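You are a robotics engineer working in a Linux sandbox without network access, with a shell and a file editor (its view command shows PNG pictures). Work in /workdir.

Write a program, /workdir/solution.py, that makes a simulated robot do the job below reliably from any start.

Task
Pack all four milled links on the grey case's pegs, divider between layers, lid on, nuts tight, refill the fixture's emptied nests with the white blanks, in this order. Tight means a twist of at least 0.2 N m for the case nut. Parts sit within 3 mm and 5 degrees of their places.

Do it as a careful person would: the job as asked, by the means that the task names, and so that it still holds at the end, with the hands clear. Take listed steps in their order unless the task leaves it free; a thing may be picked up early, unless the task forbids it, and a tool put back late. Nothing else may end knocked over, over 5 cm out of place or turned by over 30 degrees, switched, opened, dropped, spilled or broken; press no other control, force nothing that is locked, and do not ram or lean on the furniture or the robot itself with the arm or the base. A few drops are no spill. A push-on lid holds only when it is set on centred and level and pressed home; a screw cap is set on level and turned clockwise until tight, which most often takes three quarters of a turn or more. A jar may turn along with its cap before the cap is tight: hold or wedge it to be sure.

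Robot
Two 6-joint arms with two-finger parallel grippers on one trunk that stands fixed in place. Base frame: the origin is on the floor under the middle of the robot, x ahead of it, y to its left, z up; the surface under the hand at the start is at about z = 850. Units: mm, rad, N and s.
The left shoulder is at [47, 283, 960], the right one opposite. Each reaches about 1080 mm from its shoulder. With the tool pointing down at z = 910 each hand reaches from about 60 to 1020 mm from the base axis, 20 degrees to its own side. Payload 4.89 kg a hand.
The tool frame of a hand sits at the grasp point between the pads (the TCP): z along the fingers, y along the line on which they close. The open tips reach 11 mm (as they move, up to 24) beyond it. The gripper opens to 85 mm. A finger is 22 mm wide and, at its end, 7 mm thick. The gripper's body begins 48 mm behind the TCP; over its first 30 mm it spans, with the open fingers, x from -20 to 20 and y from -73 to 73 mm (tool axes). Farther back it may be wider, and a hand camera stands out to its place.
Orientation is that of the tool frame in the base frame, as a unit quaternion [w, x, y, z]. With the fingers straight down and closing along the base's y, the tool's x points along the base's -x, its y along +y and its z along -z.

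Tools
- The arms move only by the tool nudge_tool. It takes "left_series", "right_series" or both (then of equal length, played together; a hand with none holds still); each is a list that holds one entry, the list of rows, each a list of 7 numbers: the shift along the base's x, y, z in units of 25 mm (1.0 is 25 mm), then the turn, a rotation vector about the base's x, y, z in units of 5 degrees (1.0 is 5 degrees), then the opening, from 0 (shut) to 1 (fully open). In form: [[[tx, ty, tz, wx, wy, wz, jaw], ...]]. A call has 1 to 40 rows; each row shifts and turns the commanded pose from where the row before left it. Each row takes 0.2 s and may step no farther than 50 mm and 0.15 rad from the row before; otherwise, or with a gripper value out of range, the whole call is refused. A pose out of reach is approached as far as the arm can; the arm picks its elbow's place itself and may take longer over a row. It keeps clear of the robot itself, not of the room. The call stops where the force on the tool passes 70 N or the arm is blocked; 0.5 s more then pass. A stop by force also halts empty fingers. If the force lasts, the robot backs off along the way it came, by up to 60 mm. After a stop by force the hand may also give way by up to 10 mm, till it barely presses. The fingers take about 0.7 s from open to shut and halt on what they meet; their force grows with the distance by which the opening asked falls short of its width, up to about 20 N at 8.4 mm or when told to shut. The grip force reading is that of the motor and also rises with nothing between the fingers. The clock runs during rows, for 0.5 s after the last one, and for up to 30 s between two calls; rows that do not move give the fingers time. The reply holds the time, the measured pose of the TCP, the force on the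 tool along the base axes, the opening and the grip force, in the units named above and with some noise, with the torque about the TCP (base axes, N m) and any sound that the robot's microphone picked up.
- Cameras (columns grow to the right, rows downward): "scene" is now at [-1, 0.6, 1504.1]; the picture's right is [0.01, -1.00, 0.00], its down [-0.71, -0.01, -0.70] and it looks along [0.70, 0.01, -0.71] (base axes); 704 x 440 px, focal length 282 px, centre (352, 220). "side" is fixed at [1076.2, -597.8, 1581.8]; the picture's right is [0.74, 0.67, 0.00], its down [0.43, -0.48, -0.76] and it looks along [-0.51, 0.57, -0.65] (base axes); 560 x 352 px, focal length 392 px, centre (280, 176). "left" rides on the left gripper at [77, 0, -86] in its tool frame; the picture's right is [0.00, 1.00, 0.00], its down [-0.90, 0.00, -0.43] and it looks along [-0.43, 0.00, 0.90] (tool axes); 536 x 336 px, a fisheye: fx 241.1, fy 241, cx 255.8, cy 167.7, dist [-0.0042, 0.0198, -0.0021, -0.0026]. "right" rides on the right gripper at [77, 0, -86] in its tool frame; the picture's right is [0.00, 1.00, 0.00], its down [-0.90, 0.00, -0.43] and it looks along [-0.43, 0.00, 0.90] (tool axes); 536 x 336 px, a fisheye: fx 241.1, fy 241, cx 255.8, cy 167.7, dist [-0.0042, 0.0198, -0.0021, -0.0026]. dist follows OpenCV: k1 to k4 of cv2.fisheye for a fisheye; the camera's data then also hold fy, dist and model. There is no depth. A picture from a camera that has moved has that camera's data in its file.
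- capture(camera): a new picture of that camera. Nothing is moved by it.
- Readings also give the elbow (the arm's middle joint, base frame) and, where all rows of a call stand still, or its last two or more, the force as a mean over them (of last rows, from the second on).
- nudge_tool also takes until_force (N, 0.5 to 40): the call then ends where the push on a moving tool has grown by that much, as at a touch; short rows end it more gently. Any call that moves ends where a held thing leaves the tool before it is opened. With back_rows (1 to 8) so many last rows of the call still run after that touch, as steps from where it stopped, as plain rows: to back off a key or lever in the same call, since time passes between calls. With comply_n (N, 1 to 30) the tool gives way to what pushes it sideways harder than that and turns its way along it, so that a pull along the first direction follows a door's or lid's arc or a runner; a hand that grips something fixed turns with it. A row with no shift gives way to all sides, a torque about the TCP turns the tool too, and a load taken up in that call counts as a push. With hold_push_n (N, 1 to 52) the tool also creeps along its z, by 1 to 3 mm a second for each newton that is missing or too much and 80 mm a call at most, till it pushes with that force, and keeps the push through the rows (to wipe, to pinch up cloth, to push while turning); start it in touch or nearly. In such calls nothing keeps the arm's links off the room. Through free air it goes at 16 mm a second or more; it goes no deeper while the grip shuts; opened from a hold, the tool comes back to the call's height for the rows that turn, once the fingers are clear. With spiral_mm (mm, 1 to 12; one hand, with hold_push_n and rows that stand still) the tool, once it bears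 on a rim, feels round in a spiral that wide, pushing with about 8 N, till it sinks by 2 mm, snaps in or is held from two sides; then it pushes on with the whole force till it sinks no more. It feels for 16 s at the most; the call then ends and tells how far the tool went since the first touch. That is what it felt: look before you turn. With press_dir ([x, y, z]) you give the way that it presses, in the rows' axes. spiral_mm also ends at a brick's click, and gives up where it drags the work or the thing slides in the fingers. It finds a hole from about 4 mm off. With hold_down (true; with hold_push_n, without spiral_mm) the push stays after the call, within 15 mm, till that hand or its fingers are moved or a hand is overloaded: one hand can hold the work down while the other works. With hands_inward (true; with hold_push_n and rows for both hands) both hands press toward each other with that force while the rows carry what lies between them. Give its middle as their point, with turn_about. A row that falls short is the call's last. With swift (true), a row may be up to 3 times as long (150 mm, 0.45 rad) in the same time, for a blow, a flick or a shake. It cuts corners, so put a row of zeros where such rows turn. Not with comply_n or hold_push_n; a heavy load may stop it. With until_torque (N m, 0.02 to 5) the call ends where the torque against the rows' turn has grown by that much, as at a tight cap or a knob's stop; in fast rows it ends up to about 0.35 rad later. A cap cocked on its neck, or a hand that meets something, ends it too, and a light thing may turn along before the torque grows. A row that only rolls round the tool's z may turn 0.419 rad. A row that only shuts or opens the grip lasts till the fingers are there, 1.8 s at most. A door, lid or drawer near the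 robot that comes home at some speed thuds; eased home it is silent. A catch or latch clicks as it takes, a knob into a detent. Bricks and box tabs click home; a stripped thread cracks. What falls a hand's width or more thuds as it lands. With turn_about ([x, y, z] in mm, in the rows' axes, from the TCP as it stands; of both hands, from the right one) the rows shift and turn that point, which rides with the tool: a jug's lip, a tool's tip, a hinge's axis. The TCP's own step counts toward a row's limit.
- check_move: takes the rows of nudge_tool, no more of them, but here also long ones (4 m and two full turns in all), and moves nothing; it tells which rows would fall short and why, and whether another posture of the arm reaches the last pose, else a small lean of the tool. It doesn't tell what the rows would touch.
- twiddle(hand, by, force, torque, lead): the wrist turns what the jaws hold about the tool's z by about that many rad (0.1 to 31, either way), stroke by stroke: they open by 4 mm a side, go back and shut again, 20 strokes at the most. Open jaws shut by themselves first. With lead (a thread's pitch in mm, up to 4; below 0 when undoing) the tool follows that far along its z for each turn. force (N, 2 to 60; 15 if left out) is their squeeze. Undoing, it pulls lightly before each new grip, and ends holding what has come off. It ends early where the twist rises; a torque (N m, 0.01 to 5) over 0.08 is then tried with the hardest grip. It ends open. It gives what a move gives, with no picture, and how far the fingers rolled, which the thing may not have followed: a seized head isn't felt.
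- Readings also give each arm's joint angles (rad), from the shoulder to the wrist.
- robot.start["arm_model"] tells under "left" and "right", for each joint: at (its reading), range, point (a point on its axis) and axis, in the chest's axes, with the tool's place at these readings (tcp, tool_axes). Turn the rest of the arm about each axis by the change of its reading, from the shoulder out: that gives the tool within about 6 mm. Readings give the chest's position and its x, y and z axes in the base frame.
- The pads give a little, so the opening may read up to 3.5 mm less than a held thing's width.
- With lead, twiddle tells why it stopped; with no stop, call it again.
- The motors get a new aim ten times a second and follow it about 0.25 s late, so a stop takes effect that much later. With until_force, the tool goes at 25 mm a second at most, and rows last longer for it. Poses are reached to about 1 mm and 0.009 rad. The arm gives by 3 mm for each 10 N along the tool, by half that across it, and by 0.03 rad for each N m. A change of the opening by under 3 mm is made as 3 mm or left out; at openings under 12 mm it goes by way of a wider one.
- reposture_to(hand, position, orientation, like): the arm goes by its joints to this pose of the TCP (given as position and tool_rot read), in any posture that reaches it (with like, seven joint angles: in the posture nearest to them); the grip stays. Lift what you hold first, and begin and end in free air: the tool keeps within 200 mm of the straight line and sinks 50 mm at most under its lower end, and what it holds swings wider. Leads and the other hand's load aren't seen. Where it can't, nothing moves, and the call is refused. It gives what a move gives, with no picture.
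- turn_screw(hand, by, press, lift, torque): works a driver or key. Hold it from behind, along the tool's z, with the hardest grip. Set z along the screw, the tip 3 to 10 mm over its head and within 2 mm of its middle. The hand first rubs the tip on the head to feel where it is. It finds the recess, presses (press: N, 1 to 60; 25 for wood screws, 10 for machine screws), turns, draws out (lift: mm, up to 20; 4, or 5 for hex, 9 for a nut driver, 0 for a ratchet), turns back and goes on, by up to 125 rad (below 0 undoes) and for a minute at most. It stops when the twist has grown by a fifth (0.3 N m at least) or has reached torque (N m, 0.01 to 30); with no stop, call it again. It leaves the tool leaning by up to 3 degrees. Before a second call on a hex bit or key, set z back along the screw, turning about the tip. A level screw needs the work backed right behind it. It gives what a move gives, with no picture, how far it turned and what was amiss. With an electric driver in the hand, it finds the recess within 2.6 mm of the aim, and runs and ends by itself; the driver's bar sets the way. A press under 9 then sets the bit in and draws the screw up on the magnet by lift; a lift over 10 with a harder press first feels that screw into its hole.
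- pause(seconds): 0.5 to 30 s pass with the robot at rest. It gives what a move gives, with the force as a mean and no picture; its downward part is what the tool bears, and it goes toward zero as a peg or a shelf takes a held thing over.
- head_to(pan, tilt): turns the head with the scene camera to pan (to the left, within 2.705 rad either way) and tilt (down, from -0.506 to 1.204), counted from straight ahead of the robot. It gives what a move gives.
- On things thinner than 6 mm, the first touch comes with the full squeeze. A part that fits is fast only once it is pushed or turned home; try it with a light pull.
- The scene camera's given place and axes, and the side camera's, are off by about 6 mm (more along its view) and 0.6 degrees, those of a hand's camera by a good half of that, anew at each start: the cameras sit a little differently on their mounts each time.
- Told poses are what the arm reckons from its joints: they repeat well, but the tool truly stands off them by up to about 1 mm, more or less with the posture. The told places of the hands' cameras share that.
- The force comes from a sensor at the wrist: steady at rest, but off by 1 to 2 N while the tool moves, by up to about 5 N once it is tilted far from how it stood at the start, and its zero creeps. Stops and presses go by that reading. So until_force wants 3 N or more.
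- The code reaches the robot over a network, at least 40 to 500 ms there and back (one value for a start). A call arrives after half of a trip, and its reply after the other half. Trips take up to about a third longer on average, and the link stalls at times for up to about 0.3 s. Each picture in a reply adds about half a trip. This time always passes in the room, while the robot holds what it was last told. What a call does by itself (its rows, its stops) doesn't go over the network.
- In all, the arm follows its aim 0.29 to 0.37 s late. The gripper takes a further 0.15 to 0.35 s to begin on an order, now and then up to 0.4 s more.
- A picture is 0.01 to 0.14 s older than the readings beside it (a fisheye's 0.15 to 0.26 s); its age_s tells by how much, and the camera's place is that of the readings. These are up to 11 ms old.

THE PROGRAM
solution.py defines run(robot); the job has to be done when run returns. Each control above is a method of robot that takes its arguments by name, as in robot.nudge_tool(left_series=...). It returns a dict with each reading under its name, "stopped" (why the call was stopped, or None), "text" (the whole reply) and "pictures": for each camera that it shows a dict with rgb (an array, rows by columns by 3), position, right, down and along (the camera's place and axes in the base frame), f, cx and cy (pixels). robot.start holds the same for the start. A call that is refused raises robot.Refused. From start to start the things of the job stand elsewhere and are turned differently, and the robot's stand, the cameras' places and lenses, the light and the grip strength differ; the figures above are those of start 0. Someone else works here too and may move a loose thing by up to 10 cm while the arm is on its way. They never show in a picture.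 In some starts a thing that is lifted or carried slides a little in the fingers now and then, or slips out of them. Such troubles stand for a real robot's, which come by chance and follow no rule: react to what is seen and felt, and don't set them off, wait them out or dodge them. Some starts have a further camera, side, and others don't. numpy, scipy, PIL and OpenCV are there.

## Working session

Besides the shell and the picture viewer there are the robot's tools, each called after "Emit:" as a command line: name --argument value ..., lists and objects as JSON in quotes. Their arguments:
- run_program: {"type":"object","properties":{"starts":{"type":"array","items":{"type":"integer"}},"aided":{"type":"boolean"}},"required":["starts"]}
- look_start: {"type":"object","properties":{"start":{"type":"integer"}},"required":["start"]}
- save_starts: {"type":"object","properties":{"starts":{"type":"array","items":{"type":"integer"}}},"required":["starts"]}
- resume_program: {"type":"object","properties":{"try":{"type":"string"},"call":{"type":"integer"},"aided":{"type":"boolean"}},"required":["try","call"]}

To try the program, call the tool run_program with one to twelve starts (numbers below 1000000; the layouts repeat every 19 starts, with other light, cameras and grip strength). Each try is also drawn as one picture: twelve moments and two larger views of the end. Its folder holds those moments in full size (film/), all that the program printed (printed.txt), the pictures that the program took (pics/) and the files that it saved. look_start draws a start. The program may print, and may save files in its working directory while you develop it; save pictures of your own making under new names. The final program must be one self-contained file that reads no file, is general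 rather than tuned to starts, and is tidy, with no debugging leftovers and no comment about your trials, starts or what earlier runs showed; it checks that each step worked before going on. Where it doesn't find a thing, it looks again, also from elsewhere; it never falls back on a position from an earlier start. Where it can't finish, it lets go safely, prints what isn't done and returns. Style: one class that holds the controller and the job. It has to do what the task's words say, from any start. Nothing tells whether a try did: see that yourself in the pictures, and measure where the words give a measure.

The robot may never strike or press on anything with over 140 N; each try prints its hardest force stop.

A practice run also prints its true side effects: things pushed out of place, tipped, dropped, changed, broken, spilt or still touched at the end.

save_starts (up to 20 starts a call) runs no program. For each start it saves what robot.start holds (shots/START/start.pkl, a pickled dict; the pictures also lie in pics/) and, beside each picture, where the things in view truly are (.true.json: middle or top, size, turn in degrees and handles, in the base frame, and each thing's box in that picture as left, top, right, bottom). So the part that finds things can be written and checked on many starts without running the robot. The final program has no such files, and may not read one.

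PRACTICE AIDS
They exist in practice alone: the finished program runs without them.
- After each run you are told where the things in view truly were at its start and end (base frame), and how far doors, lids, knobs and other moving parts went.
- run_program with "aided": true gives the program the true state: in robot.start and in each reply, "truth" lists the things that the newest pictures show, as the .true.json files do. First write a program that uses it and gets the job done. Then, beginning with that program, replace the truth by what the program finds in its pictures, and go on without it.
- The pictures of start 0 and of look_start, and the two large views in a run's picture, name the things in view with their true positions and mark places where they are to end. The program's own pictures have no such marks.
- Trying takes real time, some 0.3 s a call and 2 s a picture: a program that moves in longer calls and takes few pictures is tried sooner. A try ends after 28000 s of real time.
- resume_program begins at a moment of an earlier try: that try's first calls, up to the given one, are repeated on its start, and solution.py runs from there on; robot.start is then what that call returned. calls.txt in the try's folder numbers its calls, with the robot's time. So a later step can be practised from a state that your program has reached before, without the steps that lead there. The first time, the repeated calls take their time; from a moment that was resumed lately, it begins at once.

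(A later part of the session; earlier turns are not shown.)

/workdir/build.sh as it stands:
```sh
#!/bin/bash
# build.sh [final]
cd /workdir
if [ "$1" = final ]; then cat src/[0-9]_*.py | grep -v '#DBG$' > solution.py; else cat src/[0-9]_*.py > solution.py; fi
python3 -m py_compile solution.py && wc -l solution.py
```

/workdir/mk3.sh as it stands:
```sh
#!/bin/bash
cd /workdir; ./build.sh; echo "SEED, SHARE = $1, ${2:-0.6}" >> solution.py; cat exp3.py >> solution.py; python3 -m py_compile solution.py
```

```bash
cd /workdir && cat src/5_handle* src/6_rescue*
```

```text
    # ------------------------------------------------------------------ picking

    @staticmethod
    def grasp_for(kind, lean, along=0.0):
        """The tool's pose in the frame of the part that it grips; along shifts it toward the camera's side."""
        lean = 0.0 if kind in NUTS else lean
        along += KNOB_Y - 1.5 if kind == "divider" else 0
        sine = np.sin(np.radians(lean))
        tips = tool_pose(-along - 8 * sine, 0, TIP_HEIGHT[kind] + 11 * sine, 0, lean)
        return frame(yaw=90 * (kind in PLATES)) @ tips @ frame(z=-tip_reach(GRIP_WIDTH[kind]))

    @staticmethod
    def facing(part, grasp, heading):
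        """The part's pose, end for end if that brings the tool's yaw nearer to this heading."""
        return min((part, part @ frame(yaw=180)), key=lambda pose: abs(yaw_of(pose @ grasp) - heading))

    def plan_grip(self, part, place):
        """The hand and grasp that best reach both the part and its place, and the reach that they have to spare."""
        plans = []
        for hand, lean, heading in itertools.product(place.hands, (LEAN, 32, 38), (25, -25)):
            grasp = self.grasp_for(place.kind, lean, place.along)
            start = self.facing(part, grasp, heading) @ grasp
            end = self.facing(place.seat(), grasp, place.heading[hand]) @ grasp
            spare = min(self.spare_reach(hand, shifted(tool, z=z)) for tool in (start, end) for z in (0, 45))
            spare = -100 if self.near_guard(hand, shifted(start, z=72)) else spare
            merit = (min(spare, 25) - 0.5 * (lean - LEAN) + 0.002 * SIDE[hand] * (start[1, 3] + end[1, 3])
                     - 0.001 * abs(yaw_of(start) - yaw_of(end)))
            plans.append(SimpleNamespace(hand=hand, grasp=grasp, tool=start, spare=spare, merit=merit))
        return max(plans, key=lambda plan: plan.merit)

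    def roomy_yaw(self, nut, others):
        """The turn of the fingers that keeps them clear of the case and of these other nuts."""
        def room(yaw):
            line = carried(frame(*nut[:3, 3], yaw), box_corners((0,), np.linspace(-58, 58, 13), (0,)))[:, None, :2]
            walls = carried(self.case, MODELS["case"][:, POINT])[:, :2]
            gaps = [np.linalg.norm(line[3:-3] - other[:2, 3], axis=2).min() - 25 for other in others]
            return min(12, np.linalg.norm(line - walls, axis=2).min() - 15, *gaps)
        return max((0, 30, -30, 60, -60, 90), key=room)

    def pick_loose(self, part, place):
        """Picks up the part that was seen about here, and tells with which hand; None if it is not there."""
        kind, close = place.kind, False
        freedom = ON_UNKNOWN_LEVEL if kind == "link" else ON_BENCH
        for _ in range(6):
            if close:
                if self.move(plan.hand, shifted(plan.tool, z=30), step=5.0, still=1, until_force=6):
                    self.move(plan.hand, shifted(self.aim[plan.hand], z=15), still=2)
            else:
                plan = self.plan_grip(part, place)
                if plan.spare < 0:
                    return None
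                if freedom == ON_BENCH:
                    part = shifted(part, z=self.bench[plan.hand] - part[2, 3])
                self.travel(plan.hand, self.raised(plan.hand, shifted(plan.tool, z=72)), FULL_OPENING)
            results = self.search(self.look(plan.hand), kind, part, 130, freedom=freedom, count=20 if kind == "nut" else 8)
            poses = sorted((found.pose for found in results if found.support > 0.75 and self.is_loose(kind, found.pose)),
                           key=lambda pose: apart(pose, part))
            trace("  pick look", plan.hand, close, *map(show, results))  #DBG
            if not poses and not close:
                return None
            if not poses:
                close = False
                continue
            seen = frame(*poses[0][:3, 3], self.roomy_yaw(poses[0], poses[1:])) if kind == "nut" else poses[0]
            seen = self.facing(seen, plan.grasp, yaw_of(plan.tool))
            if close and apart(seen, part) < 5:
                self.pick(plan.hand, kind, seen, plan.grasp)
                return plan.hand
            close, part, plan.tool = apart(seen, part) < 25, seen, seen @ plan.grasp
        return None

    def pick(self, hand, kind, part, grasp, leeway=5.0, room=12.0, **closing):
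        """Closes the fingers on the part, at most leeway higher than planned, and lifts it a little."""
        tool, over, opening = part @ grasp, approach(part @ grasp), GRIP_WIDTH[kind] + room
        self.move(hand, shifted(over, z=max(0.0, (self.aim[hand] - over)[2, 3])), opening=opening, step=20, still=2)
        self.move(hand, over, tool, step=5.0, until_force=5.0)
        short = np.linalg.norm((self.pose(hand) - tool)[:3, 3])
        if short < leeway:
            self.move(hand, opening=0, still=1, **closing)
        trace("  grip", hand, kind, show(tool), "short", round(short, 1), "width", self.width(hand), self.readings[hand + "_grasp_force"], self.readings[hand + "_wrist_force"])  #DBG
        for view in self.overviews:
            view.disturbed.append((kind, part))
        if short < leeway and -4 < self.width(hand) - GRIP_WIDTH[kind] < leeway / 2:
            grip = np.linalg.inv(self.pose(hand)) @ part
            centring = carried(grip, carried(grasp, (0, 0, tip_reach(GRIP_WIDTH[kind]))))[1]
            self.held[hand], self.lost_at = SimpleNamespace(kind=kind, grip=shifted(grip, y=-centring)), None
            if not self.move(hand, shifted(self.aim[hand], z=24), step=5.0, until_force=12):
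                return
        self.lost_at = part
        self.failed_grips.append(SimpleNamespace(part=part, tool=tool))
        self.let_go(hand, opening)
        raise RuntimeError(f"the fingers did not get hold of the {kind}")

    def let_go(self, hand, opening, rise=45.0):
        self.held[hand] = None
        self.set_opening(hand, opening)
        self.move(hand, shifted(self.aim[hand], z=rise), step=15)

    def measure_grip(self, hand):
        """Measures how the held part sits in the fingers, and returns the view of what lies around it."""
        held, view = self.held[hand], self.look(hand)
        guess, pads, nut = view.tool @ held.grip, view.tool @ frame(z=18), held.kind == "nut"
        slides = [shifted(pads @ turn((0, pitch, 0)) @ np.linalg.inv(pads) @ guess, z=-slide)
                  for slide in (0, 4, 8, 12) for pitch in ((0,) if nut else (0, 8, -8))]
        fits = [self.fit([view], held.kind, slid, SLID_DOWN if nut else IN_HAND) for slid in slides]
        found = max(fits, key=lambda fit: fit.support + 0.1 * (fit is fits[0]))
        change = six_of(np.linalg.inv(guess) @ found.pose)
        trace("  held", show(found), "change", change.round(2), [round(f.support, 2) for f in fits])  #DBG
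        if held.kind not in PLATES and np.abs(change[2:5]).max() < (1.5 if nut else 2.5):
            found = self.fit([view], held.kind, guess, NOT_TIPPED)  # glare on a small part feigns a slight tilt
            trace("  held level", show(found), "change", six_of(np.linalg.inv(guess) @ found.pose).round(2))  #DBG
        if found.support > 0.6:
            held.grip = np.linalg.inv(view.tool) @ found.pose
        return self.without(view, self.part_solids(held.kind, view.tool @ held.grip))

    # ------------------------------------------------------------------ placing

    def tool_for(self, hand, seat, heading):
        """The tool's pose with the held part at this seat."""
        grasp = np.linalg.inv(self.held[hand].grip)
        if self.held[hand].kind == "nut":
            seat = frame(*seat[:3, 3], heading - yaw_of(grasp))
        return self.facing(seat, grasp, heading) @ grasp

    def line_up(self, hand, place):
        """Measures the held part and its place in one picture, from beside the place or else from higher up."""
        (x, y), height = place.view_from
        for farther in (0, 0, 70, 0):
            seat = place.seat()
            tool = self.tool_for(hand, seat, place.heading[hand])
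            aside = carried(frame(yaw=yaw_of(tool)), (x + farther, y, 0))
            self.travel(hand, shifted(tool, *aside[:2], self.bench[hand] + height + farther - seat[2, 3]))
            if place.measure(self.measure_grip(hand)) and apart(place.seat(), seat) < 15:
                trace("  seat", show(place.seat()))  #DBG
                return self.tool_for(hand, place.seat(), place.heading[hand])
        raise RuntimeError(f"the place of the {place.kind} could not be measured")

    def insert(self, hand, tool, place, probes):
        """Lowers the held part into its place; where it lands on an edge, tries a little to the side."""
        self.move(hand, shifted(tool, z=self.aim[hand][2, 3] - tool[2, 3]), step=30)
        if self.lower(hand, self.aim[hand][2, 3] - tool[2, 3] - place.entry - 7, step=5.0):
            self.move(hand, shifted(self.aim[hand], z=10))
            return False
        for x, y in probes:
            self.settle(hand, shifted(tool, x * place.play, y * place.play, place.entry + 2), 0.45 * place.play)
            touched = self.lower(hand, place.entry + 7)
            short = self.pose(hand)[2, 3] - tool[2, 3]
            trace("  probe", x, y, "short", round(short, 2), "off", (self.pose(hand)[:2, 3] - tool[:2, 3]).round(2), self.readings[hand + "_wrist_force"], self.readings[hand + "_torque"])  #DBG
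            if 1.5 < short < place.guided:
                self.lower(hand, short + 5, force=10.0)
                short = self.pose(hand)[2, 3] - tool[2, 3]
                trace("  pushed", round(short, 2))  #DBG
            if touched and short < min(3.5, 0.6 * place.guided):
                return True
            self.move(hand, shifted(self.aim[hand], z=place.entry + 4 - short), step=6.0)
            if not touched:
                break
        return False

    def put(self, hand, place):
        """Sets the held part into its place and makes sure that it sits there."""
        rounds = (PROBES[first:first + place.tries] for first in range(0, len(PROBES), place.tries))
        if not any(self.insert(hand, self.line_up(hand, place), place, probes) for probes in rounds):
            raise RuntimeError(f"the {place.kind} did not go into its place")
        self.let_go(hand, GRIP_WIDTH[place.kind] + place.release, place.view_from[1] + self.bench[hand] - place.seat()[2, 3])
        self.move(hand, opening=FULL_OPENING, still=3)
        if not (self.sits(self.look(hand), place) or self.sits(self.look_over(place.seat(), 190, hand), place)):
            self.lost_at = place.seat()
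            raise RuntimeError(f"the {place.kind} does not sit in its place")

    def sits(self, view, place):
        """Whether the part is seen in its place. A white blank, felt to go in, may be lost in the fixture's glare."""
        place.check(view)
        found = self.fit([view], place.kind, place.seat(), NOT_TIPPED if place.kind == "nut" else IN_HAND)
        trace("  placed", show(found), six_of(np.linalg.inv(place.seat()) @ found.pose).round(2))  #DBG
        if place.kind == "blank" and found.support < 0.8:
            return True
        return found.support > 0.6 and coincide(found.pose, place.seat(), 2.8)

    # ------------------------------------------------------------------ parts that have gone astray

    def retake(self, old):
        """Takes an overview again and leaves clear only what has changed, or where the hands have been."""
        self.travel(old.hand, old.tool, FULL_OPENING)
        view, around = self.look(old.hand), np.ones((5, 5), np.uint8)
        before = old.image * np.median((view.image[view.clear] + 1) / (old.image[view.clear] + 1), axis=0)
        before = before.astype(np.float32)
        excess = np.maximum(view.image - cv2.dilate(before, around), cv2.erode(before, around) - view.image)
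        changed = ndimage.binary_opening(excess.max(axis=2) > 10 + 0.06 * before.mean(axis=2), np.ones((2, 2)))
        untouched = self.without(view, [solid for part in old.disturbed for solid in self.part_solids(*part)]).clear
        view.clear &= ndimage.maximum_filter(changed | view.clear & ~untouched, 13)
        view.centre = old.centre
        cv2.imwrite(f"fresh{self.shots}.png", (view.lens["rgb"] * (0.3 + 0.7 * view.clear[..., None]))[..., ::-1].astype(np.uint8))  #DBG
        return view

    def views_for_search(self):
        """Yields the first overviews anew, beginning where the part was lost, and then plain views of that place."""
        lost = self.lost_at[:2, 3]
        for old in sorted(self.first_views, key=lambda view: np.linalg.norm(view.centre - lost)):
            yield self.retake(old)
        for offset in ((0, 0), (90, 0), (0, 130), (0, -130)):
            view = self.look_over(frame(*lost + offset, BENCH_Z), 280)
            view.centre = lost + offset
            yield view

    def brass_spots(self, views, centre, reach, heights):
        """The points around centre at which all these views show a lump of brass, the clearest first."""
        offsets = np.arange(-reach, reach, 2.0)
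        points = np.stack(np.meshgrid(centre[0] + offsets, centre[1] + offsets, heights, indexing="ij"), axis=-1)
        scores = []
        for view in views:
            size = int(22 * view.lens["f"] / (view.camera[2, 3] - BENCH_Z)) | 1
            brass = cv2.GaussianBlur(brassiness(view.image) * view.clear, (size, size), size / 3)
            scores.append(ndimage.map_coordinates(brass, np.moveaxis(self.project(view, points), -1, 0)[::-1], order=1))
        score = np.prod(scores, axis=0) ** (1 / len(views))
        peaks = (score == ndimage.maximum_filter(score, 11)) & (score > 0.25)
        trace("   brass", [(p.round(0), round(s, 2)) for s, p in sorted(zip(score[peaks], points[peaks]), key=lambda a: -a[0])[:4]])  #DBG
        return points[peaks][np.argsort(-score[peaks])]

    def fallen_poses(self, view, kind, centre, reach):
        """Matches of a bar or plate around centre, at all the heights at which it can rest."""
        return [found for height in (0, 14, 28, 46, 78, 96)
                for found in self.search(view, kind, frame(*centre, BENCH_Z + height), reach, freedom=FALLEN)]

    def leads(self, kind):
        """Yields points of the bench where the lost part may lie, each with the overviews that show it there."""
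        yield self.lost_at[:2, 3], []
        for view in self.views_for_search():
            if kind == "nut":
                points = self.brass_spots([view], view.centre, 330, [BENCH_Z + 30])
            else:
                results = self.ranked(found for found in self.fallen_poses(view, kind, view.centre, 280)
                                      if found.seen > 0.5 and found.support > 0.7 and self.is_loose(kind, found.pose)
                                      and -15 < found.pose[2, 3] - BENCH_Z < FIXTURE_TOP + 20)
                trace("  fallen", *map(show, results[:5]))  #DBG
                points = [found.pose[:3, 3] for found in results]
            for point in points[:3]:
                yield point[:2], [view]

    def inspect(self, place, kind, least, point, overviews, centred=False):
        """Measures from two sides the lost part that may lie about this point; None if it is not there."""
        hand = self.nearer_hand(frame(*point))
        top = self.depths(hand, np.array([(*point, 0.0)]), self.blocks(), 15.0, 50.0)[0]
        target = shifted(frame(*point, top), x=-50 * (top > BENCH_Z + 70))  # the fixture overhangs the bench
        views = [self.look_over(target, 190, hand, aside) for aside in ((-5, -40), (-55, 40))]
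        if apart(target, place.seat()) < 130:
            place.measure(views[1])
        if kind == "nut":
            spots = self.brass_spots(views + overviews, point, 70, BENCH_Z + np.arange(0, 120, 2.0))[:2]
            postures = [("nut", 0, 0, 11), ("nut upside down", 0, 0, 5)]
            postures += [(*posture, yaw, 12) for posture in (("nut", 38), ("nut on edge", 0)) for yaw in range(0, 360, 20)]
            guesses = [(posture, frame(*spot, yaw) @ turn((0, tilt, 0)) @ frame(z=-middle))
                       for spot in spots for posture, tilt, yaw, middle in postures]
            guesses += [(kind, found.pose) for view in views
                        for found in self.search(view, kind, frame(*point, self.bench[hand]), 70)]
        else:
            guesses = [(kind, found.pose) for view in views for found in self.fallen_poses(view, kind, point, 70)]
        results = []
        for posture, guess in guesses:
            found = self.fit(views, posture, guess, FALLEN)
            found.failures = sum(np.linalg.norm((found.pose - failed.part)[:3, 3]) < 6 for failed in self.failed_grips)
            tipped = np.linalg.norm(six_of(np.linalg.inv(guess) @ found.pose)[3:])
            found.merit = found.support - 0.005 * tipped - 0.04 * found.failures
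            if found.merit > least and found.seen > 0.25:
                results.append(found)
        results.sort(key=lambda found: -found.merit)
        trace("  inspect", point.round(0), *[show(f) + "%.2f" % f.merit + "R" * bool(self.rests(hand, f)) + "N" * self.is_new(f) + "L" * any(self.looks_right(view, f) for view in views) for f in self.ranked(results)[:4]])  #DBG
        for found in results:
            alike = kind == "nut" or any(self.looks_right(view, found) for view in views)
            if alike and self.is_loose(kind, found.pose) and self.rests(hand, found) and self.is_new(found):
                if centred or np.linalg.norm(found.pose[:2, 3] - point) < 30:
                    return found
                again = self.inspect(place, kind, least, found.pose[:2, 3], [], centred=True)
                return again if again and again.merit > found.merit - 0.05 else found
        return None

    def is_new(self, found):
        """Whether the first overviews do not show the same edges there, or a part has since been taken from there."""
        if any(np.linalg.norm((found.pose - pose)[:3, 3]) < 25 for _, pose in self.first_views[0].disturbed):
            return True
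        fits = (self.fit([view], found.kind, found.pose, (2, 2, 2, 1, 1, 1), (2.5, 1.5)) for view in self.first_views)
        return all(fit.seen < 0.5 or fit.support < 0.9 * found.support for fit in fits)

    @staticmethod
    def rescue_grips(found):
        """Yields ways to grip a fallen part, each as its pose and a grasp. A rolled bar can be held across its corners."""
        kind, bar = found.kind, SIZE[found.kind][0] == SIZE["link"][0]
        roll = np.degrees(np.arcsin(found.pose[2, 1]))
        for back in (0, roll / 2, roll) if kind in BARS and abs(roll) > 8 else (0,):
            part = found.pose @ frame(z=8) @ turn((-back, 0, 0)) @ frame(z=-8 - abs(back) / 8)
            for yaw, lean, along in itertools.product(range(0, 360, 20 if kind in ROUND else 180), (LEAN, 0, 38),
                                                      (0, 8, -8, 18, -18, 35, -35) if bar else (0,)):
                yield SimpleNamespace(part=part, grasp=frame(yaw=yaw) @ LinkPacker.grasp_for(kind, lean, along),
                                      merit=-0.1 * abs(along) - 0.15 * abs(back))

    def plan_rescue(self, found):
        """The grip on a fallen part that is within reach, keeps clear of things and is unlike those that failed."""
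        blocks, plans = self.blocks(), []
        for room in (10, 5):
            solids = self.gripper_solids(GRIP_WIDTH[found.kind] + room) + [CAMERA_BODY]
            body = np.vstack([(solid[:, None] + solid).reshape(-1, 3) / 2 for solid in solids])
            for hand, plan in ((hand, plan) for hand in HANDS for plan in self.rescue_grips(found)):
                plan.hand, plan.room, tool = hand, room, plan.part @ plan.grasp
                spare = min(self.spare_reach(hand, pose) for pose in (tool, approach(tool)))
                if spare < 4 or abs(yaw_of(tool)) > 135 or self.near_guard(hand, self.raised(hand, approach(tool))):
                    continue
                swept = np.vstack([carried(pose, body) for pose in (tool, approach(tool))])
                plan.blocked = max(0.0, self.depths(hand, swept, blocks, margin=1.5).max())
                likeness = sum(1 / (1 + np.sum((six_of(np.linalg.inv(failed.tool) @ tool) / 20) ** 2))
                               for failed in self.failed_grips)
                plan.merit += (min(spare, 20) - plan.blocked - 15 * likeness + 0.8 * room - 0.01 * abs(yaw_of(tool))
                               - 0.02 * tilt_of(tool) + 2 * (hand == self.nearer_hand(found.pose)))
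                plan.note = (show(tool), room, round(float(plan.blocked), 1))  #DBG
                plans.append(plan)
        return max(plans, key=lambda plan: plan.merit, default=None)

    def drag_clear(self, found):
        """Slides a bar over the bench toward the open, with the shut fingertips pressed on its leading half."""
        hand, hull = self.nearer_hand(found.pose), np.vstack(self.part_solids(found.kind, found.pose))

        def crowding(yaw):
            swept = np.vstack([hull + carried(frame(yaw=yaw), (-length, 0, 0)) for length in (30, 60)])
            return sum(np.sum(self.depths(hand, swept, self.blocks(), -10.0, margin) > 0) for margin in (0, 10, 25))

        yaw = min((0, 30, -30, 60, -60, 90, -90), key=crowding)
        way = carried(frame(yaw=yaw), (-60, 0, 0))
        ends = carried(found.pose, box_corners((-22, 22), (0,), (SIZE[found.kind][2],)))
        tips = frame(*max(ends, key=lambda end: end @ way))
        tools = [tips @ turn((roll, 0, 0)) @ tool_pose(0, 0, 0, yaw, -15) @ frame(z=-tip_reach(0)) for roll in range(0, 50, 10)]
        tool = min(tools, key=lambda tool: self.near_guard(hand, self.raised(hand, tool @ frame(z=-10))))
        self.travel(hand, self.raised(hand, tool), 0)
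        self.lower(hand, (self.aim[hand] - tool)[2, 3] + 6, step=5.0)
        trace("  drag", yaw, show(tool), show(self.pose(hand)))  #DBG
        if (self.pose(hand) - tool)[2, 3] < 8:
            self.move(hand, shifted(self.aim[hand], *way), step=4.0, hold_push_n=6, press_dir=[0, 0, -1])
        self.move(hand, shifted(self.aim[hand], z=30), step=15)
        self.failed_grips.append(SimpleNamespace(part=found.pose, tool=tool))
        self.lost_at = shifted(found.pose, *way / 2)

    def seize(self, found):
        """Picks up a fallen part, and tells with which hand; None if no grip is within reach."""
        for nest in NESTS:
            if found.kind in BARS and coincide(found.pose, self.nests[nest] @ frame(yaw=90), 4.0):
                return self.fetch_from_nest(nest, found.kind)
        plan = self.plan_rescue(found)
        trace("  seize", show(found), plan and (plan.hand, round(plan.merit, 1), plan.note))  #DBG
        on_bench = found.pose[2, 3] < self.bench["left"] + 2.5 and tilt_of(found.pose) < 5
        if found.kind in BARS and on_bench and (not plan or (found.failures + (plan.blocked > 6)) % 2):
            self.drag_clear(found)
            raise RuntimeError(f"the {found.kind} lay too close to other things to be gripped")
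        if plan:
            over = self.raised(plan.hand, approach(plan.part @ plan.grasp))
            self.travel(plan.hand, self.within_reach(plan.hand, over), FULL_OPENING)
            self.pick(plan.hand, found.kind, plan.part, plan.grasp, leeway=9.0, room=plan.room, comply_n=6)
        return plan and plan.hand

    def set_aside(self, hand):
        """Lays the held part down on a free spot; a bar on edge so that it tips flat."""
        kind, grasp = self.held[hand].kind, np.linalg.inv(self.held[hand].grip)
        heading = frame(yaw=90 * SIDE[hand])
        posture = heading if kind == "nut on edge" else heading @ frame(yaw=-yaw_of(grasp))
        for x, y in self.free_spots:
            tool = frame(x, y, self.bench[hand]) @ turn((0, 42 * (kind == "bar on edge"), 0)) @ posture @ grasp
            self.travel(hand, shifted(tool, z=35))
            self.lower(hand, 50)
            trace("  laid", kind, x, y, round((self.pose(hand) - tool)[2, 3], 1))  #DBG
            if (self.pose(hand) - tool)[2, 3] < 13:
                break
        self.held[hand], self.laid_at = None, shifted(heading, x, y, self.bench[hand])
        self.set_opening(hand, GRIP_WIDTH[kind] + 10)
        self.move(hand, self.aim[hand] @ frame(z=-35), step=10)

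    def turn_up(self, hand, kind):
        """Brings the part that was laid down right way up, gripping it anew for each quarter turn."""
        while kind in QUARTER_TURNED:
            length, _, height = SIZE[kind]
            tips = tool_pose(min(length / 2, 42 - length / 2) - 9.5, 0, max(0, height - 42) + 6.5, 0, -32)
            grasp = tips @ frame(z=-tip_reach(GRIP_WIDTH[kind]))
            self.travel(hand, shifted(self.laid_at @ grasp, z=45), GRIP_WIDTH[kind] + 20)
            self.pick(hand, kind, self.laid_at, grasp, room=20.0)
            kind, held = QUARTER_TURNED[kind], self.held[hand]
            held.kind, held.grip = kind, held.grip @ frame(z=height / 2) @ turn((0, -90, 0)) @ frame(z=-length / 2)
            self.set_aside(hand)

    def lies_pocket_down(self, hand):
        """Whether the link that was laid down shows its smooth side; brings its pose up to date."""
        view = self.look_over(self.laid_at, 190, hand)
        results = self.search(view, "link", self.laid_at, 60, freedom=ON_BENCH)
        if not results:
            return False
        self.laid_at = self.facing(results[0].pose, frame(), 90 * SIDE[hand])
        across = np.arange(-11.0, 12.0)
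        shades = np.log([self.colours(view, self.laid_at, box_corners(np.arange(-14, 15, 2), (y,), (16,))).mean()
                         for y in across])
        trace("  pocket", show(results[0]), np.std(shades - np.polyval(np.polyfit(across, shades, 1), across)).round(3))  #DBG
        return np.std(shades - np.polyval(np.polyfit(across, shades, 1), across)) < 0.02

    def rescue(self, place):
        """Lays a lost part on a free spot, right way up, and tells True; False if it has fallen into its place."""
        rounds = [(place.kind, 0.78)] + [("bar on edge", 0.8)] * (place.kind in BARS) + [(place.kind, 0.62)]
        finds = (self.inspect(place, kind, least, *lead) for kind, least in rounds for lead in self.leads(kind))
        for found in filter(None, finds):
            if found.kind == place.kind != "nut" and coincide(found.pose, place.seat(), 2.8):
                return False
            hand = self.seize(found)
            if hand:
                self.set_aside(hand)
                self.turn_up(hand, found.kind)
                if place.kind == "link" and self.lies_pocket_down(hand):
                    self.turn_up(hand, "link upside down")
                return True
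        self.lost_at = self.laid_at = None
        raise RuntimeError(f"the lost {place.kind} was not found")
```

```bash
cd /workdir && cat src/7_nuts* src/8_job*; cat exp3.py; cat chk.sh; cat rl.sh
```

```text
    # ------------------------------------------------------------------ tightening

    def roll(self, hand, degrees, opening, step=23.0, still=0, **options):
        """Sets the opening and then rolls the tool about its own axis, clockwise for a positive angle."""
        self.jaw[hand] = opening / FULL_OPENING
        count = int(np.ceil(abs(degrees) / step))
        axis, advance = self.aim[hand][:3, 2], NUT_PITCH * degrees / 360
        turning = [*map(float, np.r_[axis * advance / 25, axis * degrees / 5] / count), self.jaw[hand]]
        resting = [0.0] * 6 + [self.jaw[hand]]
        rows = [resting] + [turning] * count + [resting] * still
        self.readings.update(self.robot.nudge_tool(**{hand + "_series": [rows]}, **options))
        stopped = self.readings["stopped"]
        self.aim[hand] = self.pose(hand) if stopped else self.aim[hand] @ frame(z=advance, yaw=degrees)
        trace("   roll", round(degrees), round(yaw_of(self.pose(hand)), 1), self.width(hand), self.readings[hand + "_grasp_force"], self.readings[hand + "_torque"][2], (stopped or "")[:18], [(t["centre"][2], t.get("yaw")) for t in self.readings.get("truth", []) if t["name"] == "case nut" and np.hypot(*(t["centre"] - self.pose(hand)[:3, 3])[:2]) < 20])  #DBG
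        return stopped

    def hold_case(self, hand, end):
        """Presses shut fingers on the lid, at the corner farthest from the nut that is to be turned."""
        outward = SIDE[hand] * np.sign(self.case[1, 1])
        corner = carried(self.case, (-end * 58, outward * 42, LID_TOP))
        tool = tool_pose(*corner, 90 * SIDE[hand], 42) @ frame(11, 0, -tip_reach(0))
        self.parked.discard(hand)
        self.fly(hand, shifted(tool, y=70 * SIDE[hand], z=80), 0)
        self.move(hand, shifted(tool, z=12), step=25)
        if not self.lower(hand, 18) or abs(self.pose(hand)[2, 3] - tool[2, 3]) > 5:
            raise RuntimeError("the second hand did not find the lid")
        self.move(hand, still=5, hold_push_n=16, press_dir=[0, 0, -1], hold_down=True)
        trace("  holding", show(tool), show(self.pose(hand)), self.readings[hand + "_wrist_force"])  #DBG

    def release_case(self, hand):
        self.move(hand, shifted(self.pose(hand), z=25), shifted(self.pose(hand), y=70 * SIDE[hand], z=80), step=25)
        self.park(hand)

    def run_down(self, hand):
        """Turns the nut in long strokes until it meets the lid, and tells whether it did."""
        for _ in range(12):
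            self.roll(hand, yaw_of(self.aim[hand]) - 125, NUT_OPENING)
            seated = self.roll(hand, 250, 0, until_torque=0.15)
            if seated or self.width(hand) < GRIP_WIDTH["nut"] - 5:
                return bool(seated)
        return False

    def pull_tight(self, hand):
        """Turns the nut slowly up to a safe margin over the twist asked, or as far as the fingers hold."""
        for torque in (1.7 * TIGHT, 1.7 * TIGHT, 1.2 * TIGHT, 1.05 * TIGHT):
            self.roll(hand, yaw_of(self.aim[hand]) - 40.5, NUT_OPENING)
            self.set_opening(hand, 0)
            trace("  try torque", round(torque, 2))  #DBG
            if "torque" in (self.roll(hand, 48, 0, step=1.25, until_torque=torque) or ""):
                return True
        return False

    def find_nut(self, hand, end):
        """The pose of the nut on this end's stud, seen from where the hand is to turn it; None if it is not seen."""
        self.travel(hand, tool_pose(*carried(self.case, (end * STUD_X, 0, 105)), 90 * SIDE[hand]), FULL_OPENING)
        view = self.look(hand)
        self.measure_case(view, "closed case")
        seat = self.case @ frame(end * STUD_X, 0, LID_TOP)
        found = max((self.fit([view], "nut", shifted(seat, z=z), SLID_DOWN) for z in (0, 5)), key=lambda fit: fit.support)
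        trace("  tight nut", show(found), six_of(np.linalg.inv(seat) @ found.pose).round(2))  #DBG
        return found.pose if found.support > 0.55 else None

    def tighten(self, hand, end):
        """Runs down and tightens the nut on this end's stud while the other hand holds the case."""
        other, nut = HANDS[hand == "left"], self.find_nut(hand, end)
        axis = (self.case @ frame(x=end * STUD_X) if nut is None else nut)[:2, 3]
        self.travel(hand, tool_pose(*axis, self.case[2, 3] + LID_TOP + 60, 90 * SIDE[hand]), NUT_OPENING)
        self.lower(hand, 60 - 3.5 - tip_reach(GRIP_WIDTH["nut"]), step=5.0)
        try:
            self.hold_case(other, end)
            return self.run_down(hand) and self.pull_tight(hand)
        finally:
            self.let_go(hand, NUT_OPENING)
            self.release_case(other)

    # ------------------------------------------------------------------ the places of the parts

    def measure_case(self, view, kind="case"):
        found = self.find_near(view, kind, self.case)
        if found:
            self.case = found.pose
        return bool(found)

    def measure_divider(self, view):
        if not self.measure_case(view):
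            return False
        seat = self.case @ frame(z=CASE_FLOOR + 16)
        found = self.fit([view], "divider", seat, (2, 2, 0.5, 0.1, 0.1, 1), (3.5, 2.5, 1.5, 1.5))
        trace("  divider in case", show(found), six_of(np.linalg.inv(self.case) @ found.pose).round(2))  #DBG
        if found.support > 0.6:
            self.divider_in_case = np.linalg.inv(self.case) @ found.pose
        return True

    def measure_nest(self, view, nest):
        found = self.find_near(view, nest, self.nests[nest])
        if found:
            self.nests[nest] = found.pose
        return bool(found)

    def place(self, kind, seat, **details):
        """What there is to know about setting a part down.

        seat gives the part's pose at its place, measure brings that up to date from a view, and check does so
        once the part is there. view_from is where the part is held for that view: a shift in the heading's axes
        and a height above the bench. The part may first touch at entry above its seat, is held by its guides
        from guided on, and has play to all sides. After so many tries the grip is measured anew, as a touch may
        shift it. The fingers open by release to let go.
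        """
        place = SimpleNamespace(kind=kind, seat=seat, hands=HANDS, heading={"left": 90, "right": -90}, along=0.0,
                                measure=self.measure_case, view_from=((50, 0), 76), play=1.0, tries=4, release=10,
                                spots_tried=[])
        vars(place).update(details)
        vars(place).setdefault("check", place.measure)
        return place

    def link_place(self, layer, end):
        def seat():
            floor = self.divider_in_case @ frame(z=SIZE["divider"][2]) if layer else frame(z=CASE_FLOOR)
            return self.case @ floor @ frame(end * PEG_X, 0, 0, 90)
        return self.place("link", seat, measure=self.measure_divider if layer else self.measure_case,
                          view_from=((25, 0), 80), entry=PEG_HEIGHT + 1, guided=PEG_HEIGHT - 1.5, release=5)

    def divider_place(self):
        return self.place("divider", lambda: self.case @ frame(z=CASE_FLOOR + 16), entry=CASE_RIM - 20, guided=8, tries=1)

    def lid_place(self):
        return self.place("lid", lambda: self.case @ frame(z=CASE_RIM), check=lambda view: self.measure_case(view, "closed case"),
                          view_from=((60, 0), 72), entry=STUD_TOP - CASE_RIM, guided=14.5, play=0.7)

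    def nut_place(self, end):
        return self.place("nut", lambda: self.case @ frame(end * STUD_X, 0, STUD_TOP - NUT_DROP),
                          hands=HANDS if end > 0 else ("left",),
                          measure=lambda view: self.measure_case(view, "closed case"), view_from=((35, 0), 76),
                          entry=NUT_DROP, guided=4.5, play=0.8)

    def nest_place(self, nest):
        heading, along = NEST_GRIP[nest]
        return self.place("blank", lambda: self.nests[nest] @ frame(yaw=90), hands=("left",), heading={"left": heading},
                          along=along, measure=lambda view: self.measure_nest(view, nest), view_from=((0, heading), 115),
                          entry=NEST_WALL, guided=11, play=0.6, release=6)

    # ------------------------------------------------------------------ the job

    def fetch_loose(self, place):
        for hint in self.hints(place.kind, place.spots_tried) if self.laid_at is None else [self.laid_at]:
            hand = self.pick_loose(hint, place)
            if hand:
                return hand
        self.lost_at, place.spots_tried = place.seat() if self.laid_at is None else self.laid_at, []
        raise RuntimeError(f"no loose {place.kind} was found")

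    def fetch_from_nest(self, nest, kind="link"):
        heading, along = NEST_GRIP[nest]
        grasps = [self.grasp_for(kind, lean, along) for lean in (LEAN, 32, 38)]
        part = self.nests[nest] @ frame(yaw=heading)
        grasp = max(grasps, key=lambda grasp: min(25, self.spare_reach("left", shifted(part @ grasp, z=45))))
        self.travel("left", shifted(part @ grasp, z=45), FULL_OPENING)
        if not self.measure_nest(self.look("left"), nest):
            raise RuntimeError(f"the {nest} could not be measured")
        self.pick("left", kind, self.nests[nest] @ frame(yaw=heading), grasp)
        return "left"

    def persist(self, attempts, action, *arguments):
        """Tries the action again after each setback, so many times at most, and returns its result."""
        for _ in range(attempts):
            try:
                return action(*arguments)
            except RuntimeError as setback:
                print(f"Setback: {setback}.")
                trace("!!!!! SETBACK", setback, "call", self.robot.n, show(self.lost_at))  #DBG
        raise RuntimeError("too many setbacks")

    def bring(self, place, nest):
        """One attempt to bring a part to its place, from whatever state the attempt before left it in."""
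        for hand in HANDS:
            if self.held[hand]:
                self.set_aside(hand)
        if self.lost_at is None or self.rescue(place):
            place.hand = self.fetch_from_nest(nest) if nest and self.laid_at is None else self.fetch_loose(place)
            self.put(place.hand, place)

    def transfer(self, place, nest=None):
        """Brings a part to its place, from a nest or from where it lies loose."""
        trace("=====", place.kind, nest, self.readings["t"], "call", self.robot.n)  #DBG
        self.persist(14, self.bring, place, nest)
        self.placed.append(place)
        self.lost_at, self.laid_at, self.failed_grips = None, None, []

    def fasten(self, end):
        """Sets a nut on this end's stud and tightens it."""
        place = self.nut_place(end)
        self.transfer(place)
        for _ in range(4):
            tight = self.persist(3, self.tighten, place.hand, end)
            nut = self.persist(3, self.find_nut, place.hand, end)
            if tight and (nut is None or (nut - self.case)[2, 3] < LID_TOP + 2):
                return
            if nut is None:
                self.lost_at = self.placed.pop().seat()
                self.transfer(place)
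        raise RuntimeError("a nut did not get tight")

    def get_ready(self):
        """Checks the cameras, and finds the case, the nests and some free spots to lay things on."""
        self.first_views = [self.survey(*lookout) for lookout in LOOKOUTS[:2]]
        for hand in HANDS[::-1]:
            self.calibrate(hand)
        self.first_views += [self.survey(*lookout) for lookout in LOOKOUTS[2:4]]
        self.case = self.find_fixed("case")
        nest = self.find_fixed("right nest")
        self.nests = {"right nest": nest, "left nest": nest @ frame(y=NEST_PITCH)}
        self.first_views.append(self.survey(*carried(nest, (30, NEST_PITCH - 100, 0))[:2]))
        spots = [(nest[0, 3] - APRON, y) for y in (0, 120, -120)]
        self.free_spots = sorted(spots, key=lambda spot: round(self.clutter(spot), 2))
        trace("  spots", [(np.round(s), round(self.clutter(s), 4)) for s in self.free_spots])  #DBG

    def work(self):
        steps = [
            ("finding the case and the fixture", lambda: self.persist(3, self.get_ready)),
            ("the first link", lambda: self.transfer(self.link_place(0, 1))),
            ("the second link", lambda: self.transfer(self.link_place(0, -1))),
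            ("the divider", lambda: self.transfer(self.divider_place())),
            ("the third link", lambda: self.transfer(self.link_place(1, 1), "right nest")),
            ("the fourth link", lambda: self.transfer(self.link_place(1, -1), "left nest")),
            ("the lid", lambda: self.transfer(self.lid_place())),
            ("the far nut", lambda: self.fasten(1)),
            ("the near nut", lambda: self.fasten(-1)),
            ("the right blank", lambda: self.transfer(self.nest_place("right nest"))),
            ("the left blank", lambda: self.transfer(self.nest_place("left nest"))),
        ]
        steps = steps[getattr(self, "skip", 0):]  #DBG
        try:
            while steps:
                steps[0][1]()
                steps.pop(0)
                trace("STATE", {k: v for k, v in vars(self).items() if k in ("bench", "parked")}, "call", self.robot.n); dump(self, len(steps))  #DBG
            print("The job is done.")
            trace("DONE", self.readings["t"])  #DBG
        except (RuntimeError, self.robot.Refused) as failure:
            print(f"Stopped: {failure}. Not done: {', '.join(name for name, _ in steps)}.")
            trace("!!!!! STOPPED", failure)  #DBG
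        self.withdraw()

    def withdraw(self):
        """Lays down what is still held and takes both hands clear of the work."""
        for hand in sorted(HANDS, key=lambda hand: not self.held[hand]):
            try:
                if self.held[hand]:
                    self.set_aside(hand)
                self.park(hand)
            except (RuntimeError, self.robot.Refused) as failure:
                print(f"The {hand} hand could not be taken clear: {failure}.")


def run(robot):
    robot = Counted(robot)  #DBG
    LinkPacker(robot).work()
class Counted:  #DBG
    def __init__(s, r): s.r = r; s.n = 0; s.start = r.start; s.Refused = r.Refused  #DBG
    def __getattr__(s, k):  #DBG
        def call(**a):  #DBG
            s.n += 1; r = getattr(s.r, k)(**a)  #DBG
            for line in r.get("text", "").splitlines():  #DBG
                if "sound" in line or "heard" in line or "microphone" in line: trace("   SOUND call", s.n, line[:200])  #DBG
            return r  #DBG
        return call  #DBG
def dump(P, left):  #DBG
    import pickle; pickle.dump(dict({k: v for k, v in vars(P).items() if k not in ("robot", "readings", "overviews", "first_views")}, placed=[(p.kind, p.seat()) for p in P.placed], firsts=[(v.shot, v.centre) for v in P.first_views], disturbed=P.first_views[0].disturbed, call=P.robot.n), open(f"state{11 - left}.pkl", "wb"))  #DBG

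class Dropper(Counted):
    P = None; countdown = None; drops = 0
    def nudge_tool(s, **a):
        P = s.P; hand = "left" if "left_series" in a else "right"; rows = a[hand + "_series"][0]; held = P.held[hand]
        real = Counted.__getattr__(s, "nudge_tool")
        if not held or s.countdown is None or held.kind not in (*BARS, *PLATES, "nut") or P.lost_at is not None: return real(**a)
        if s.countdown >= len(rows):
            s.countdown -= len(rows); return real(**a)
        k, s.countdown = s.countdown, (int(s.rng.integers(3, 11)) if s.rng.random() < 0.15 else None); wide = min(1.0, (GRIP_WIDTH[held.kind] + 9) / 85)
        first = [r[:6] + [r[6] if i < k else wide] for i, r in enumerate(rows[:k + 3] + [[0.0] * 7] * 3)][:40]
        real(**{hand + "_series": [first]})
        r = dict(real(**{hand + "_series": [[[0.0] * 7] * 2]}))
        t = Counted.__getattr__(s, "capture")(camera=hand); P.shots += 1; at = np.array(r[hand + "_position"])
        trace("DROPPED", held.kind, at, r[hand + "_gripper_width"], [(t["centre"], t.get("yaw"), t.get("tilt")) for t in t.get("truth", []) if held.kind in t["name"] and "case" != t["name"][-4:] and "alum" not in t["name"] and np.hypot(*(t["centre"] - at)[:2]) < 200])
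        if r[hand + "_gripper_width"] > 5 and rows[k + 3:]: return real(**{**a, hand + "_series": [rows[k + 3:]]})
        r["stopped"] = "the thing left the tool" if r[hand + "_gripper_width"] <= 5 else None
        return r
class Stressed(LinkPacker):
    def transfer(self, place, nest=None):
        rng = self.robot.rng
        self.robot.countdown = None if rng.random() > SHARE else int(rng.integers(3, 11))
        return super().transfer(place, nest)
def run(robot):
    R = Dropper(robot); R.P = Stressed(R); R.rng = np.random.default_rng(int(abs(robot.start["left_position"][0]) * 10) + SEED)
    R.P.work()
#!/bin/bash
# chk.sh RUN : short digest of the logs
for r in /workdir/runs/$1_*; do echo "## $(basename $r) $(grep -c '^   picture' $r/log.txt) pics, $(grep -c '  probe' $r/log.txt) probes; case $(grep -m1 'near <case' $r/log.txt | sed -E 's/.*case \(([^ ]+ [^ ]+).*/\1/') -> $(grep 'near <closed' $r/log.txt | tail -1 | sed -E 's/.*case \(([^ ]+ [^ ]+) [^ ]+ (y[^ ]+).*/\1 \2/'); torque $(grep 'try torque' $r/log.txt | awk '{printf $3" "}'); nuts $(grep 'tight nut' $r/log.txt | sed -E 's/.* sup ([^ ]+) .*\[ *([^ ]+) +([^ ]+) +([^ ]+) .*/\1:\4/' | tr '\n' ' ')"; grep -E "SETBACK|STOPPED|SOUND" $r/log.txt | cut -c1-170; done
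#!/bin/bash
# rescue log: rl.sh run [from] [to]
sed -n "/${2:-=====}/,/${3:-ZZZ}/p" /workdir/runs/$1/log.txt | sed -E 's/stopped in row.*as was asked.*/TOUCH/; s/\[np.float.*//; s/ hol [0-9.]+ seen/ seen/g; s/ dbt [0-9.]+//g; s/np.float64//g' | awk '/^   picture/{p=p" "$2; next} {if(p!=""){print "    pics" p; p=""}; print}' | grep -E "=====|DROP|SETBACK|inspect|seize|  grip|laid|SOUND|pocket|pics|STOP${4}" | cut -c1-${W:-210}
```

```bash
cd /workdir && ./mk3.sh 11 0.35 && ls runs | tail -8
```

```text
1519 solution.py
032_start3
032_start7
033_start10
033_start12
033_start14
033_start16
033_start4
033_start8
```

Emit:
run_program --starts '[10,12,3,7]' --aided true

```text
start 10: the program ran to its end; ended at 1671 s after 657 calls; force stops 0; side effects: none; picture: runs/034_start10/film.png
truly, at the start (base frame, mm): milled link middle [806.0, 101.0, 935.0], turned 0.0 degrees; milled link middle [806.0, 457.0, 935.0], turned 0.0 degrees; milled link middle [638.0, -350.0, 862.0], turned -2.0 degrees; milled link middle [706.0, -350.0, 862.0], turned 3.0 degrees; case divider middle [516.0, 125.0, 860.0], turned 100.0 degrees; case lid middle [478.0, -215.0, 861.0], turned 89.0 degrees; case nut middle [477.0, -56.0, 858.0], turned -28.0 degrees; case nut middle [472.0, 11.0, 858.0], turned 105.0 degrees; white blank middle [500.0, 272.0, 858.0], turned 90.0 degrees; white blank middle [509.0, 361.0, 858.0], turned 71.0 degrees; aluminium blank middle [638.0, -180.0, 862.0], turned 2.0 degrees; link case middle [655.0, -25.0, 879.0], turned 0.0 degrees; aluminium blank middle [706.0, -177.0, 862.0], turned -3.0 degrees; spindle guard middle [706.0, 648.0, 1343.0], turned to 0.0 degrees (shut 0.0, open 100.0)
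truly, at the end (base frame, mm): milled link middle [687.0, -25.0, 881.0], turned 0.0 degrees; milled link middle [629.0, -25.0, 881.0], turned 180.0 degrees; milled link middle [686.0, -25.0, 862.0], turned 180.0 degrees; milled link middle [628.0, -25.0, 862.0], turned 0.0 degrees; case divider middle [658.0, -25.0, 880.0], turned 180.0 degrees; case lid middle [658.0, -26.0, 904.0], turned 0.0 degrees; case nut middle [739.0, -26.0, 905.0], turned -129.0 degrees; case nut middle [575.0, -25.0, 905.0], turned 95.0 degrees; white blank middle [806.0, 457.0, 935.0], turned -180.0 degrees; white blank middle [806.0, 101.0, 935.0], turned 180.0 degrees
truly, parts that move: spindle guard turns from 0 (shut) to 100 (open) degrees: 0 at the start, 0 to 0 on the way, 0 at the end; vise screw turns from 0 (shut) to 1080 (open) degrees: 0 at the start, 0 to 0 on the way, 0 at the end; sliding jaw slides from -1 (shut) to 12 (open) mm: 0.1 at the start, 0.1 to 0.1 on the way, 0.1 at the end; near left ball plunger slides from 0 (shut) to 2 (open) mm: -0 at the start, -0 to -0 on the way, -0 at the end; far left ball plunger slides from 0 (shut) to 2 (open) mm: -0 at the start, -0 to -0 on the way, -0 at the end; far right ball plunger slides from 0 (shut) to 2 (open) mm: 0.1 at the start, 0.1 to 0.1 on the way, 0.1 at the end
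Setback: the link slipped out of the fingers.
Setback: the link slipped out of the fingers.
Setback: the link slipped out of the fingers.
Setback: the nut slipped out of the fingers.
Setback: the nut slipped out of the fingers.
Setback: the blank slipped out of the fingers.
Setback: the blank slipped out of the fingers.
The job is done.

start 12: the program ran to its end; ended at 1188 s after 560 calls; force stops 0; side effects: none; picture: runs/034_start12/film.png
truly, at the start (base frame, mm): milled link middle [856.0, 51.0, 935.0], turned 0.0 degrees; milled link middle [856.0, 407.0, 935.0], turned 0.0 degrees; milled link middle [688.0, -400.0, 862.0], turned -2.0 degrees; milled link middle [756.0, -400.0, 862.0], turned 3.0 degrees; case divider middle [562.0, 87.0, 860.0], turned 88.0 degrees; case lid middle [554.0, -288.0, 861.0], turned 79.0 degrees; case nut middle [534.0, -128.0, 858.0], turned 91.0 degrees; case nut middle [524.0, -68.0, 858.0], turned 29.0 degrees; white blank middle [557.0, 204.0, 858.0], turned -106.0 degrees; white blank middle [575.0, 293.0, 858.0], turned 76.0 degrees; aluminium blank middle [688.0, -230.0, 862.0], turned 2.0 degrees; link case middle [705.0, -75.0, 879.0], turned 0.0 degrees
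truly, at the end (base frame, mm): milled link middle [735.0, -76.0, 881.0], turned -1.0 degrees; milled link middle [677.0, -75.0, 881.0], turned 180.0 degrees; milled link middle [734.0, -76.0, 862.0], turned -1.0 degrees; milled link middle [676.0, -75.0, 862.0], turned 179.0 degrees; case divider middle [706.0, -76.0, 880.0], turned 179.0 degrees; case lid middle [706.0, -76.0, 904.0], turned -1.0 degrees; case nut middle [787.0, -77.0, 905.0], turned 20.0 degrees; case nut middle [623.0, -74.0, 905.0], turned 62.0 degrees; white blank middle [856.0, 51.0, 935.0], turned 0.0 degrees; white blank middle [856.0, 407.0, 935.0], turned 0.0 degrees
truly, parts that move: vise screw turns from 0 (shut) to 1080 (open) degrees: 0 at the start, 0 to 0 on the way, 0 at the end; sliding jaw slides from -1 (shut) to 12 (open) mm: 0.1 at the start, 0.1 to 0.1 on the way, 0.1 at the end; spindle guard turns from 0 (shut) to 100 (open) degrees: 0 at the start, 0 to 0 on the way, 0 at the end; near left ball plunger slides from 0 (shut) to 2 (open) mm: -0 at the start, -0 to -0 on the way, -0 at the end; far right ball plunger slides from 0 (shut) to 2 (open) mm: 0.1 at the start, 0.1 to 0.1 on the way, 0.1 at the end; far left ball plunger slides from 0 (shut) to 2 (open) mm: -0 at the start, -0 to -0 on the way, -0 at the end
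Setback: the link slipped out of the fingers.
Setback: the link slipped out of the fingers.
Setback: the nut slipped out of the fingers.
Setback: the blank slipped out of the fingers.
Setback: the fingers did not get hold of the blank.
Setback: the blank slipped out of the fingers.
Setback: the blank slipped out of the fingers.
The job is done.

start 3: the program ran to its end; ended at 1246 s after 625 calls; force stops 0; side effects: none; picture: runs/034_start3/film.png
truly, at the start (base frame, mm): milled link middle [906.0, 1.0, 935.0], turned 0.0 degrees; milled link middle [906.0, 357.0, 935.0], turned 0.0 degrees; milled link middle [738.0, -450.0, 862.0], turned -2.0 degrees; milled link middle [806.0, -450.0, 862.0], turned 3.0 degrees; case divider middle [598.0, 36.0, 860.0], turned 101.0 degrees; case lid middle [593.0, -322.0, 861.0], turned 78.0 degrees; case nut middle [545.0, -111.0, 858.0], turned 10.0 degrees; case nut middle [592.0, -122.0, 858.0], turned -14.0 degrees; white blank middle [566.0, 149.0, 858.0], turned 88.0 degrees; white blank middle [584.0, 236.0, 858.0], turned 86.0 degrees; aluminium blank middle [738.0, -280.0, 862.0], turned 2.0 degrees; link case middle [755.0, -125.0, 879.0], turned 0.0 degrees; aluminium blank middle [806.0, -277.0, 862.0], turned -3.0 degrees; spindle guard middle [806.0, 548.0, 1343.0], turned to 0.0 degrees (shut 0.0, open 100.0); tray for blanks middle [845.0, -280.0, 861.0], turned 0.0 degrees
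truly, at the end (base frame, mm): milled link middle [786.0, -126.0, 881.0], turned 0.0 degrees; milled link middle [729.0, -125.0, 881.0], turned 180.0 degrees; milled link middle [785.0, -125.0, 862.0], turned 0.0 degrees; milled link middle [727.0, -125.0, 862.0], turned 0.0 degrees; case divider middle [757.0, -125.0, 880.0], turned 0.0 degrees; case lid middle [757.0, -125.0, 904.0], turned 0.0 degrees; case nut middle [416.0, -1.0, 858.0], turned 45.0 degrees; case nut middle [838.0, -125.0, 905.0], turned 156.0 degrees; white blank middle [566.0, 149.0, 858.0], turned 88.0 degrees; white blank middle [584.0, 236.0, 858.0], turned 86.0 degrees
truly, parts that move: spindle guard turns from 0 (shut) to 100 (open) degrees: 0 at the start, 0 to 0 on the way, 0 at the end; sliding jaw slides from -1 (shut) to 12 (open) mm: 0.1 at the start, 0.1 to 0.1 on the way, 0.1 at the end; near left ball plunger slides from 0 (shut) to 2 (open) mm: -0 at the start, -0 to -0 on the way, -0 at the end
Setback: the divider slipped out of the fingers.
Setback: the lid slipped out of the fingers.
Setback: the nut slipped out of the fingers.
Setback: no loose nut was found.
Setback: no loose nut was found.
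Setback: no loose nut was found.
Setback: no loose nut was found.
Setback: no loose nut was found.
Setback: no loose nut was found.
Setback: no loose nut was found.
Setback: no loose nut was found.
Setback: no loose nut was found.
Setback: no loose nut was found.
Setback: no loose nut was found.
Setback: no loose nut was found.
Setback: the nut slipped out of the fingers.
Setback: no loose nut was found.
Stopped: too many setbacks. Not done: the near nut, the right blank, the left blank.

start 7: the program ran to its end; ended at 1140 s after 529 calls; force stops 0; side effects: none; picture: runs/034_start7/film.png
truly, at the start (base frame, mm): milled link middle [806.0, 1.0, 935.0], turned 0.0 degrees; milled link middle [806.0, 357.0, 935.0], turned 0.0 degrees; milled link middle [638.0, -450.0, 862.0], turned -2.0 degrees; milled link middle [706.0, -450.0, 862.0], turned 3.0 degrees; case divider middle [512.0, 28.0, 860.0], turned 96.0 degrees; case lid middle [412.0, -255.0, 861.0], turned 97.0 degrees; case nut middle [415.0, -85.0, 858.0], turned 4.0 degrees; case nut middle [462.0, -114.0, 858.0], turned 22.0 degrees; white blank middle [469.0, 153.0, 858.0], turned 107.0 degrees; white blank middle [512.0, 255.0, 858.0], turned 116.0 degrees; aluminium blank middle [638.0, -280.0, 862.0], turned 2.0 degrees; link case middle [655.0, -125.0, 879.0], turned 0.0 degrees; aluminium blank middle [706.0, -277.0, 862.0], turned -3.0 degrees; tray for blanks middle [745.0, -280.0, 861.0], turned 0.0 degrees; aluminium blank middle [774.0, -280.0, 862.0], turned 1.0 degrees
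truly, at the end (base frame, mm): milled link middle [686.0, -125.0, 881.0], turned -1.0 degrees; milled link middle [628.0, -124.0, 881.0], turned 179.0 degrees; milled link middle [627.0, -125.0, 862.0], turned 179.0 degrees; milled link middle [685.0, -125.0, 862.0], turned -1.0 degrees; case divider middle [657.0, -125.0, 880.0], turned -1.0 degrees; case lid middle [657.0, -124.0, 904.0], turned 179.0 degrees; case nut middle [739.0, -126.0, 905.0], turned -100.0 degrees; case nut middle [575.0, -124.0, 905.0], turned 100.0 degrees; white blank middle [806.0, 357.0, 935.0], turned 180.0 degrees; white blank middle [806.0, 1.0, 935.0], turned 180.0 degrees; aluminium blank middle [638.0, -280.0, 862.0], turned 2.0 degrees
truly, parts that move: vise screw turns from 0 (shut) to 1080 (open) degrees: 0 at the start, 0 to 0 on the way, 0 at the end; sliding jaw slides from -1 (shut) to 12 (open) mm: 0.1 at the start, 0.1 to 0.1 on the way, 0.1 at the end; near left ball plunger slides from 0 (shut) to 2 (open) mm: -0 at the start, -0 to -0 on the way, -0 at the end
Setback: the link slipped out of the fingers.
Setback: the divider slipped out of the fingers.
Setback: the link slipped out of the fingers.
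Setback: the link slipped out of the fingers.
Setback: the lid slipped out of the fingers.
Setback: the blank slipped out of the fingers.
The job is done.
```

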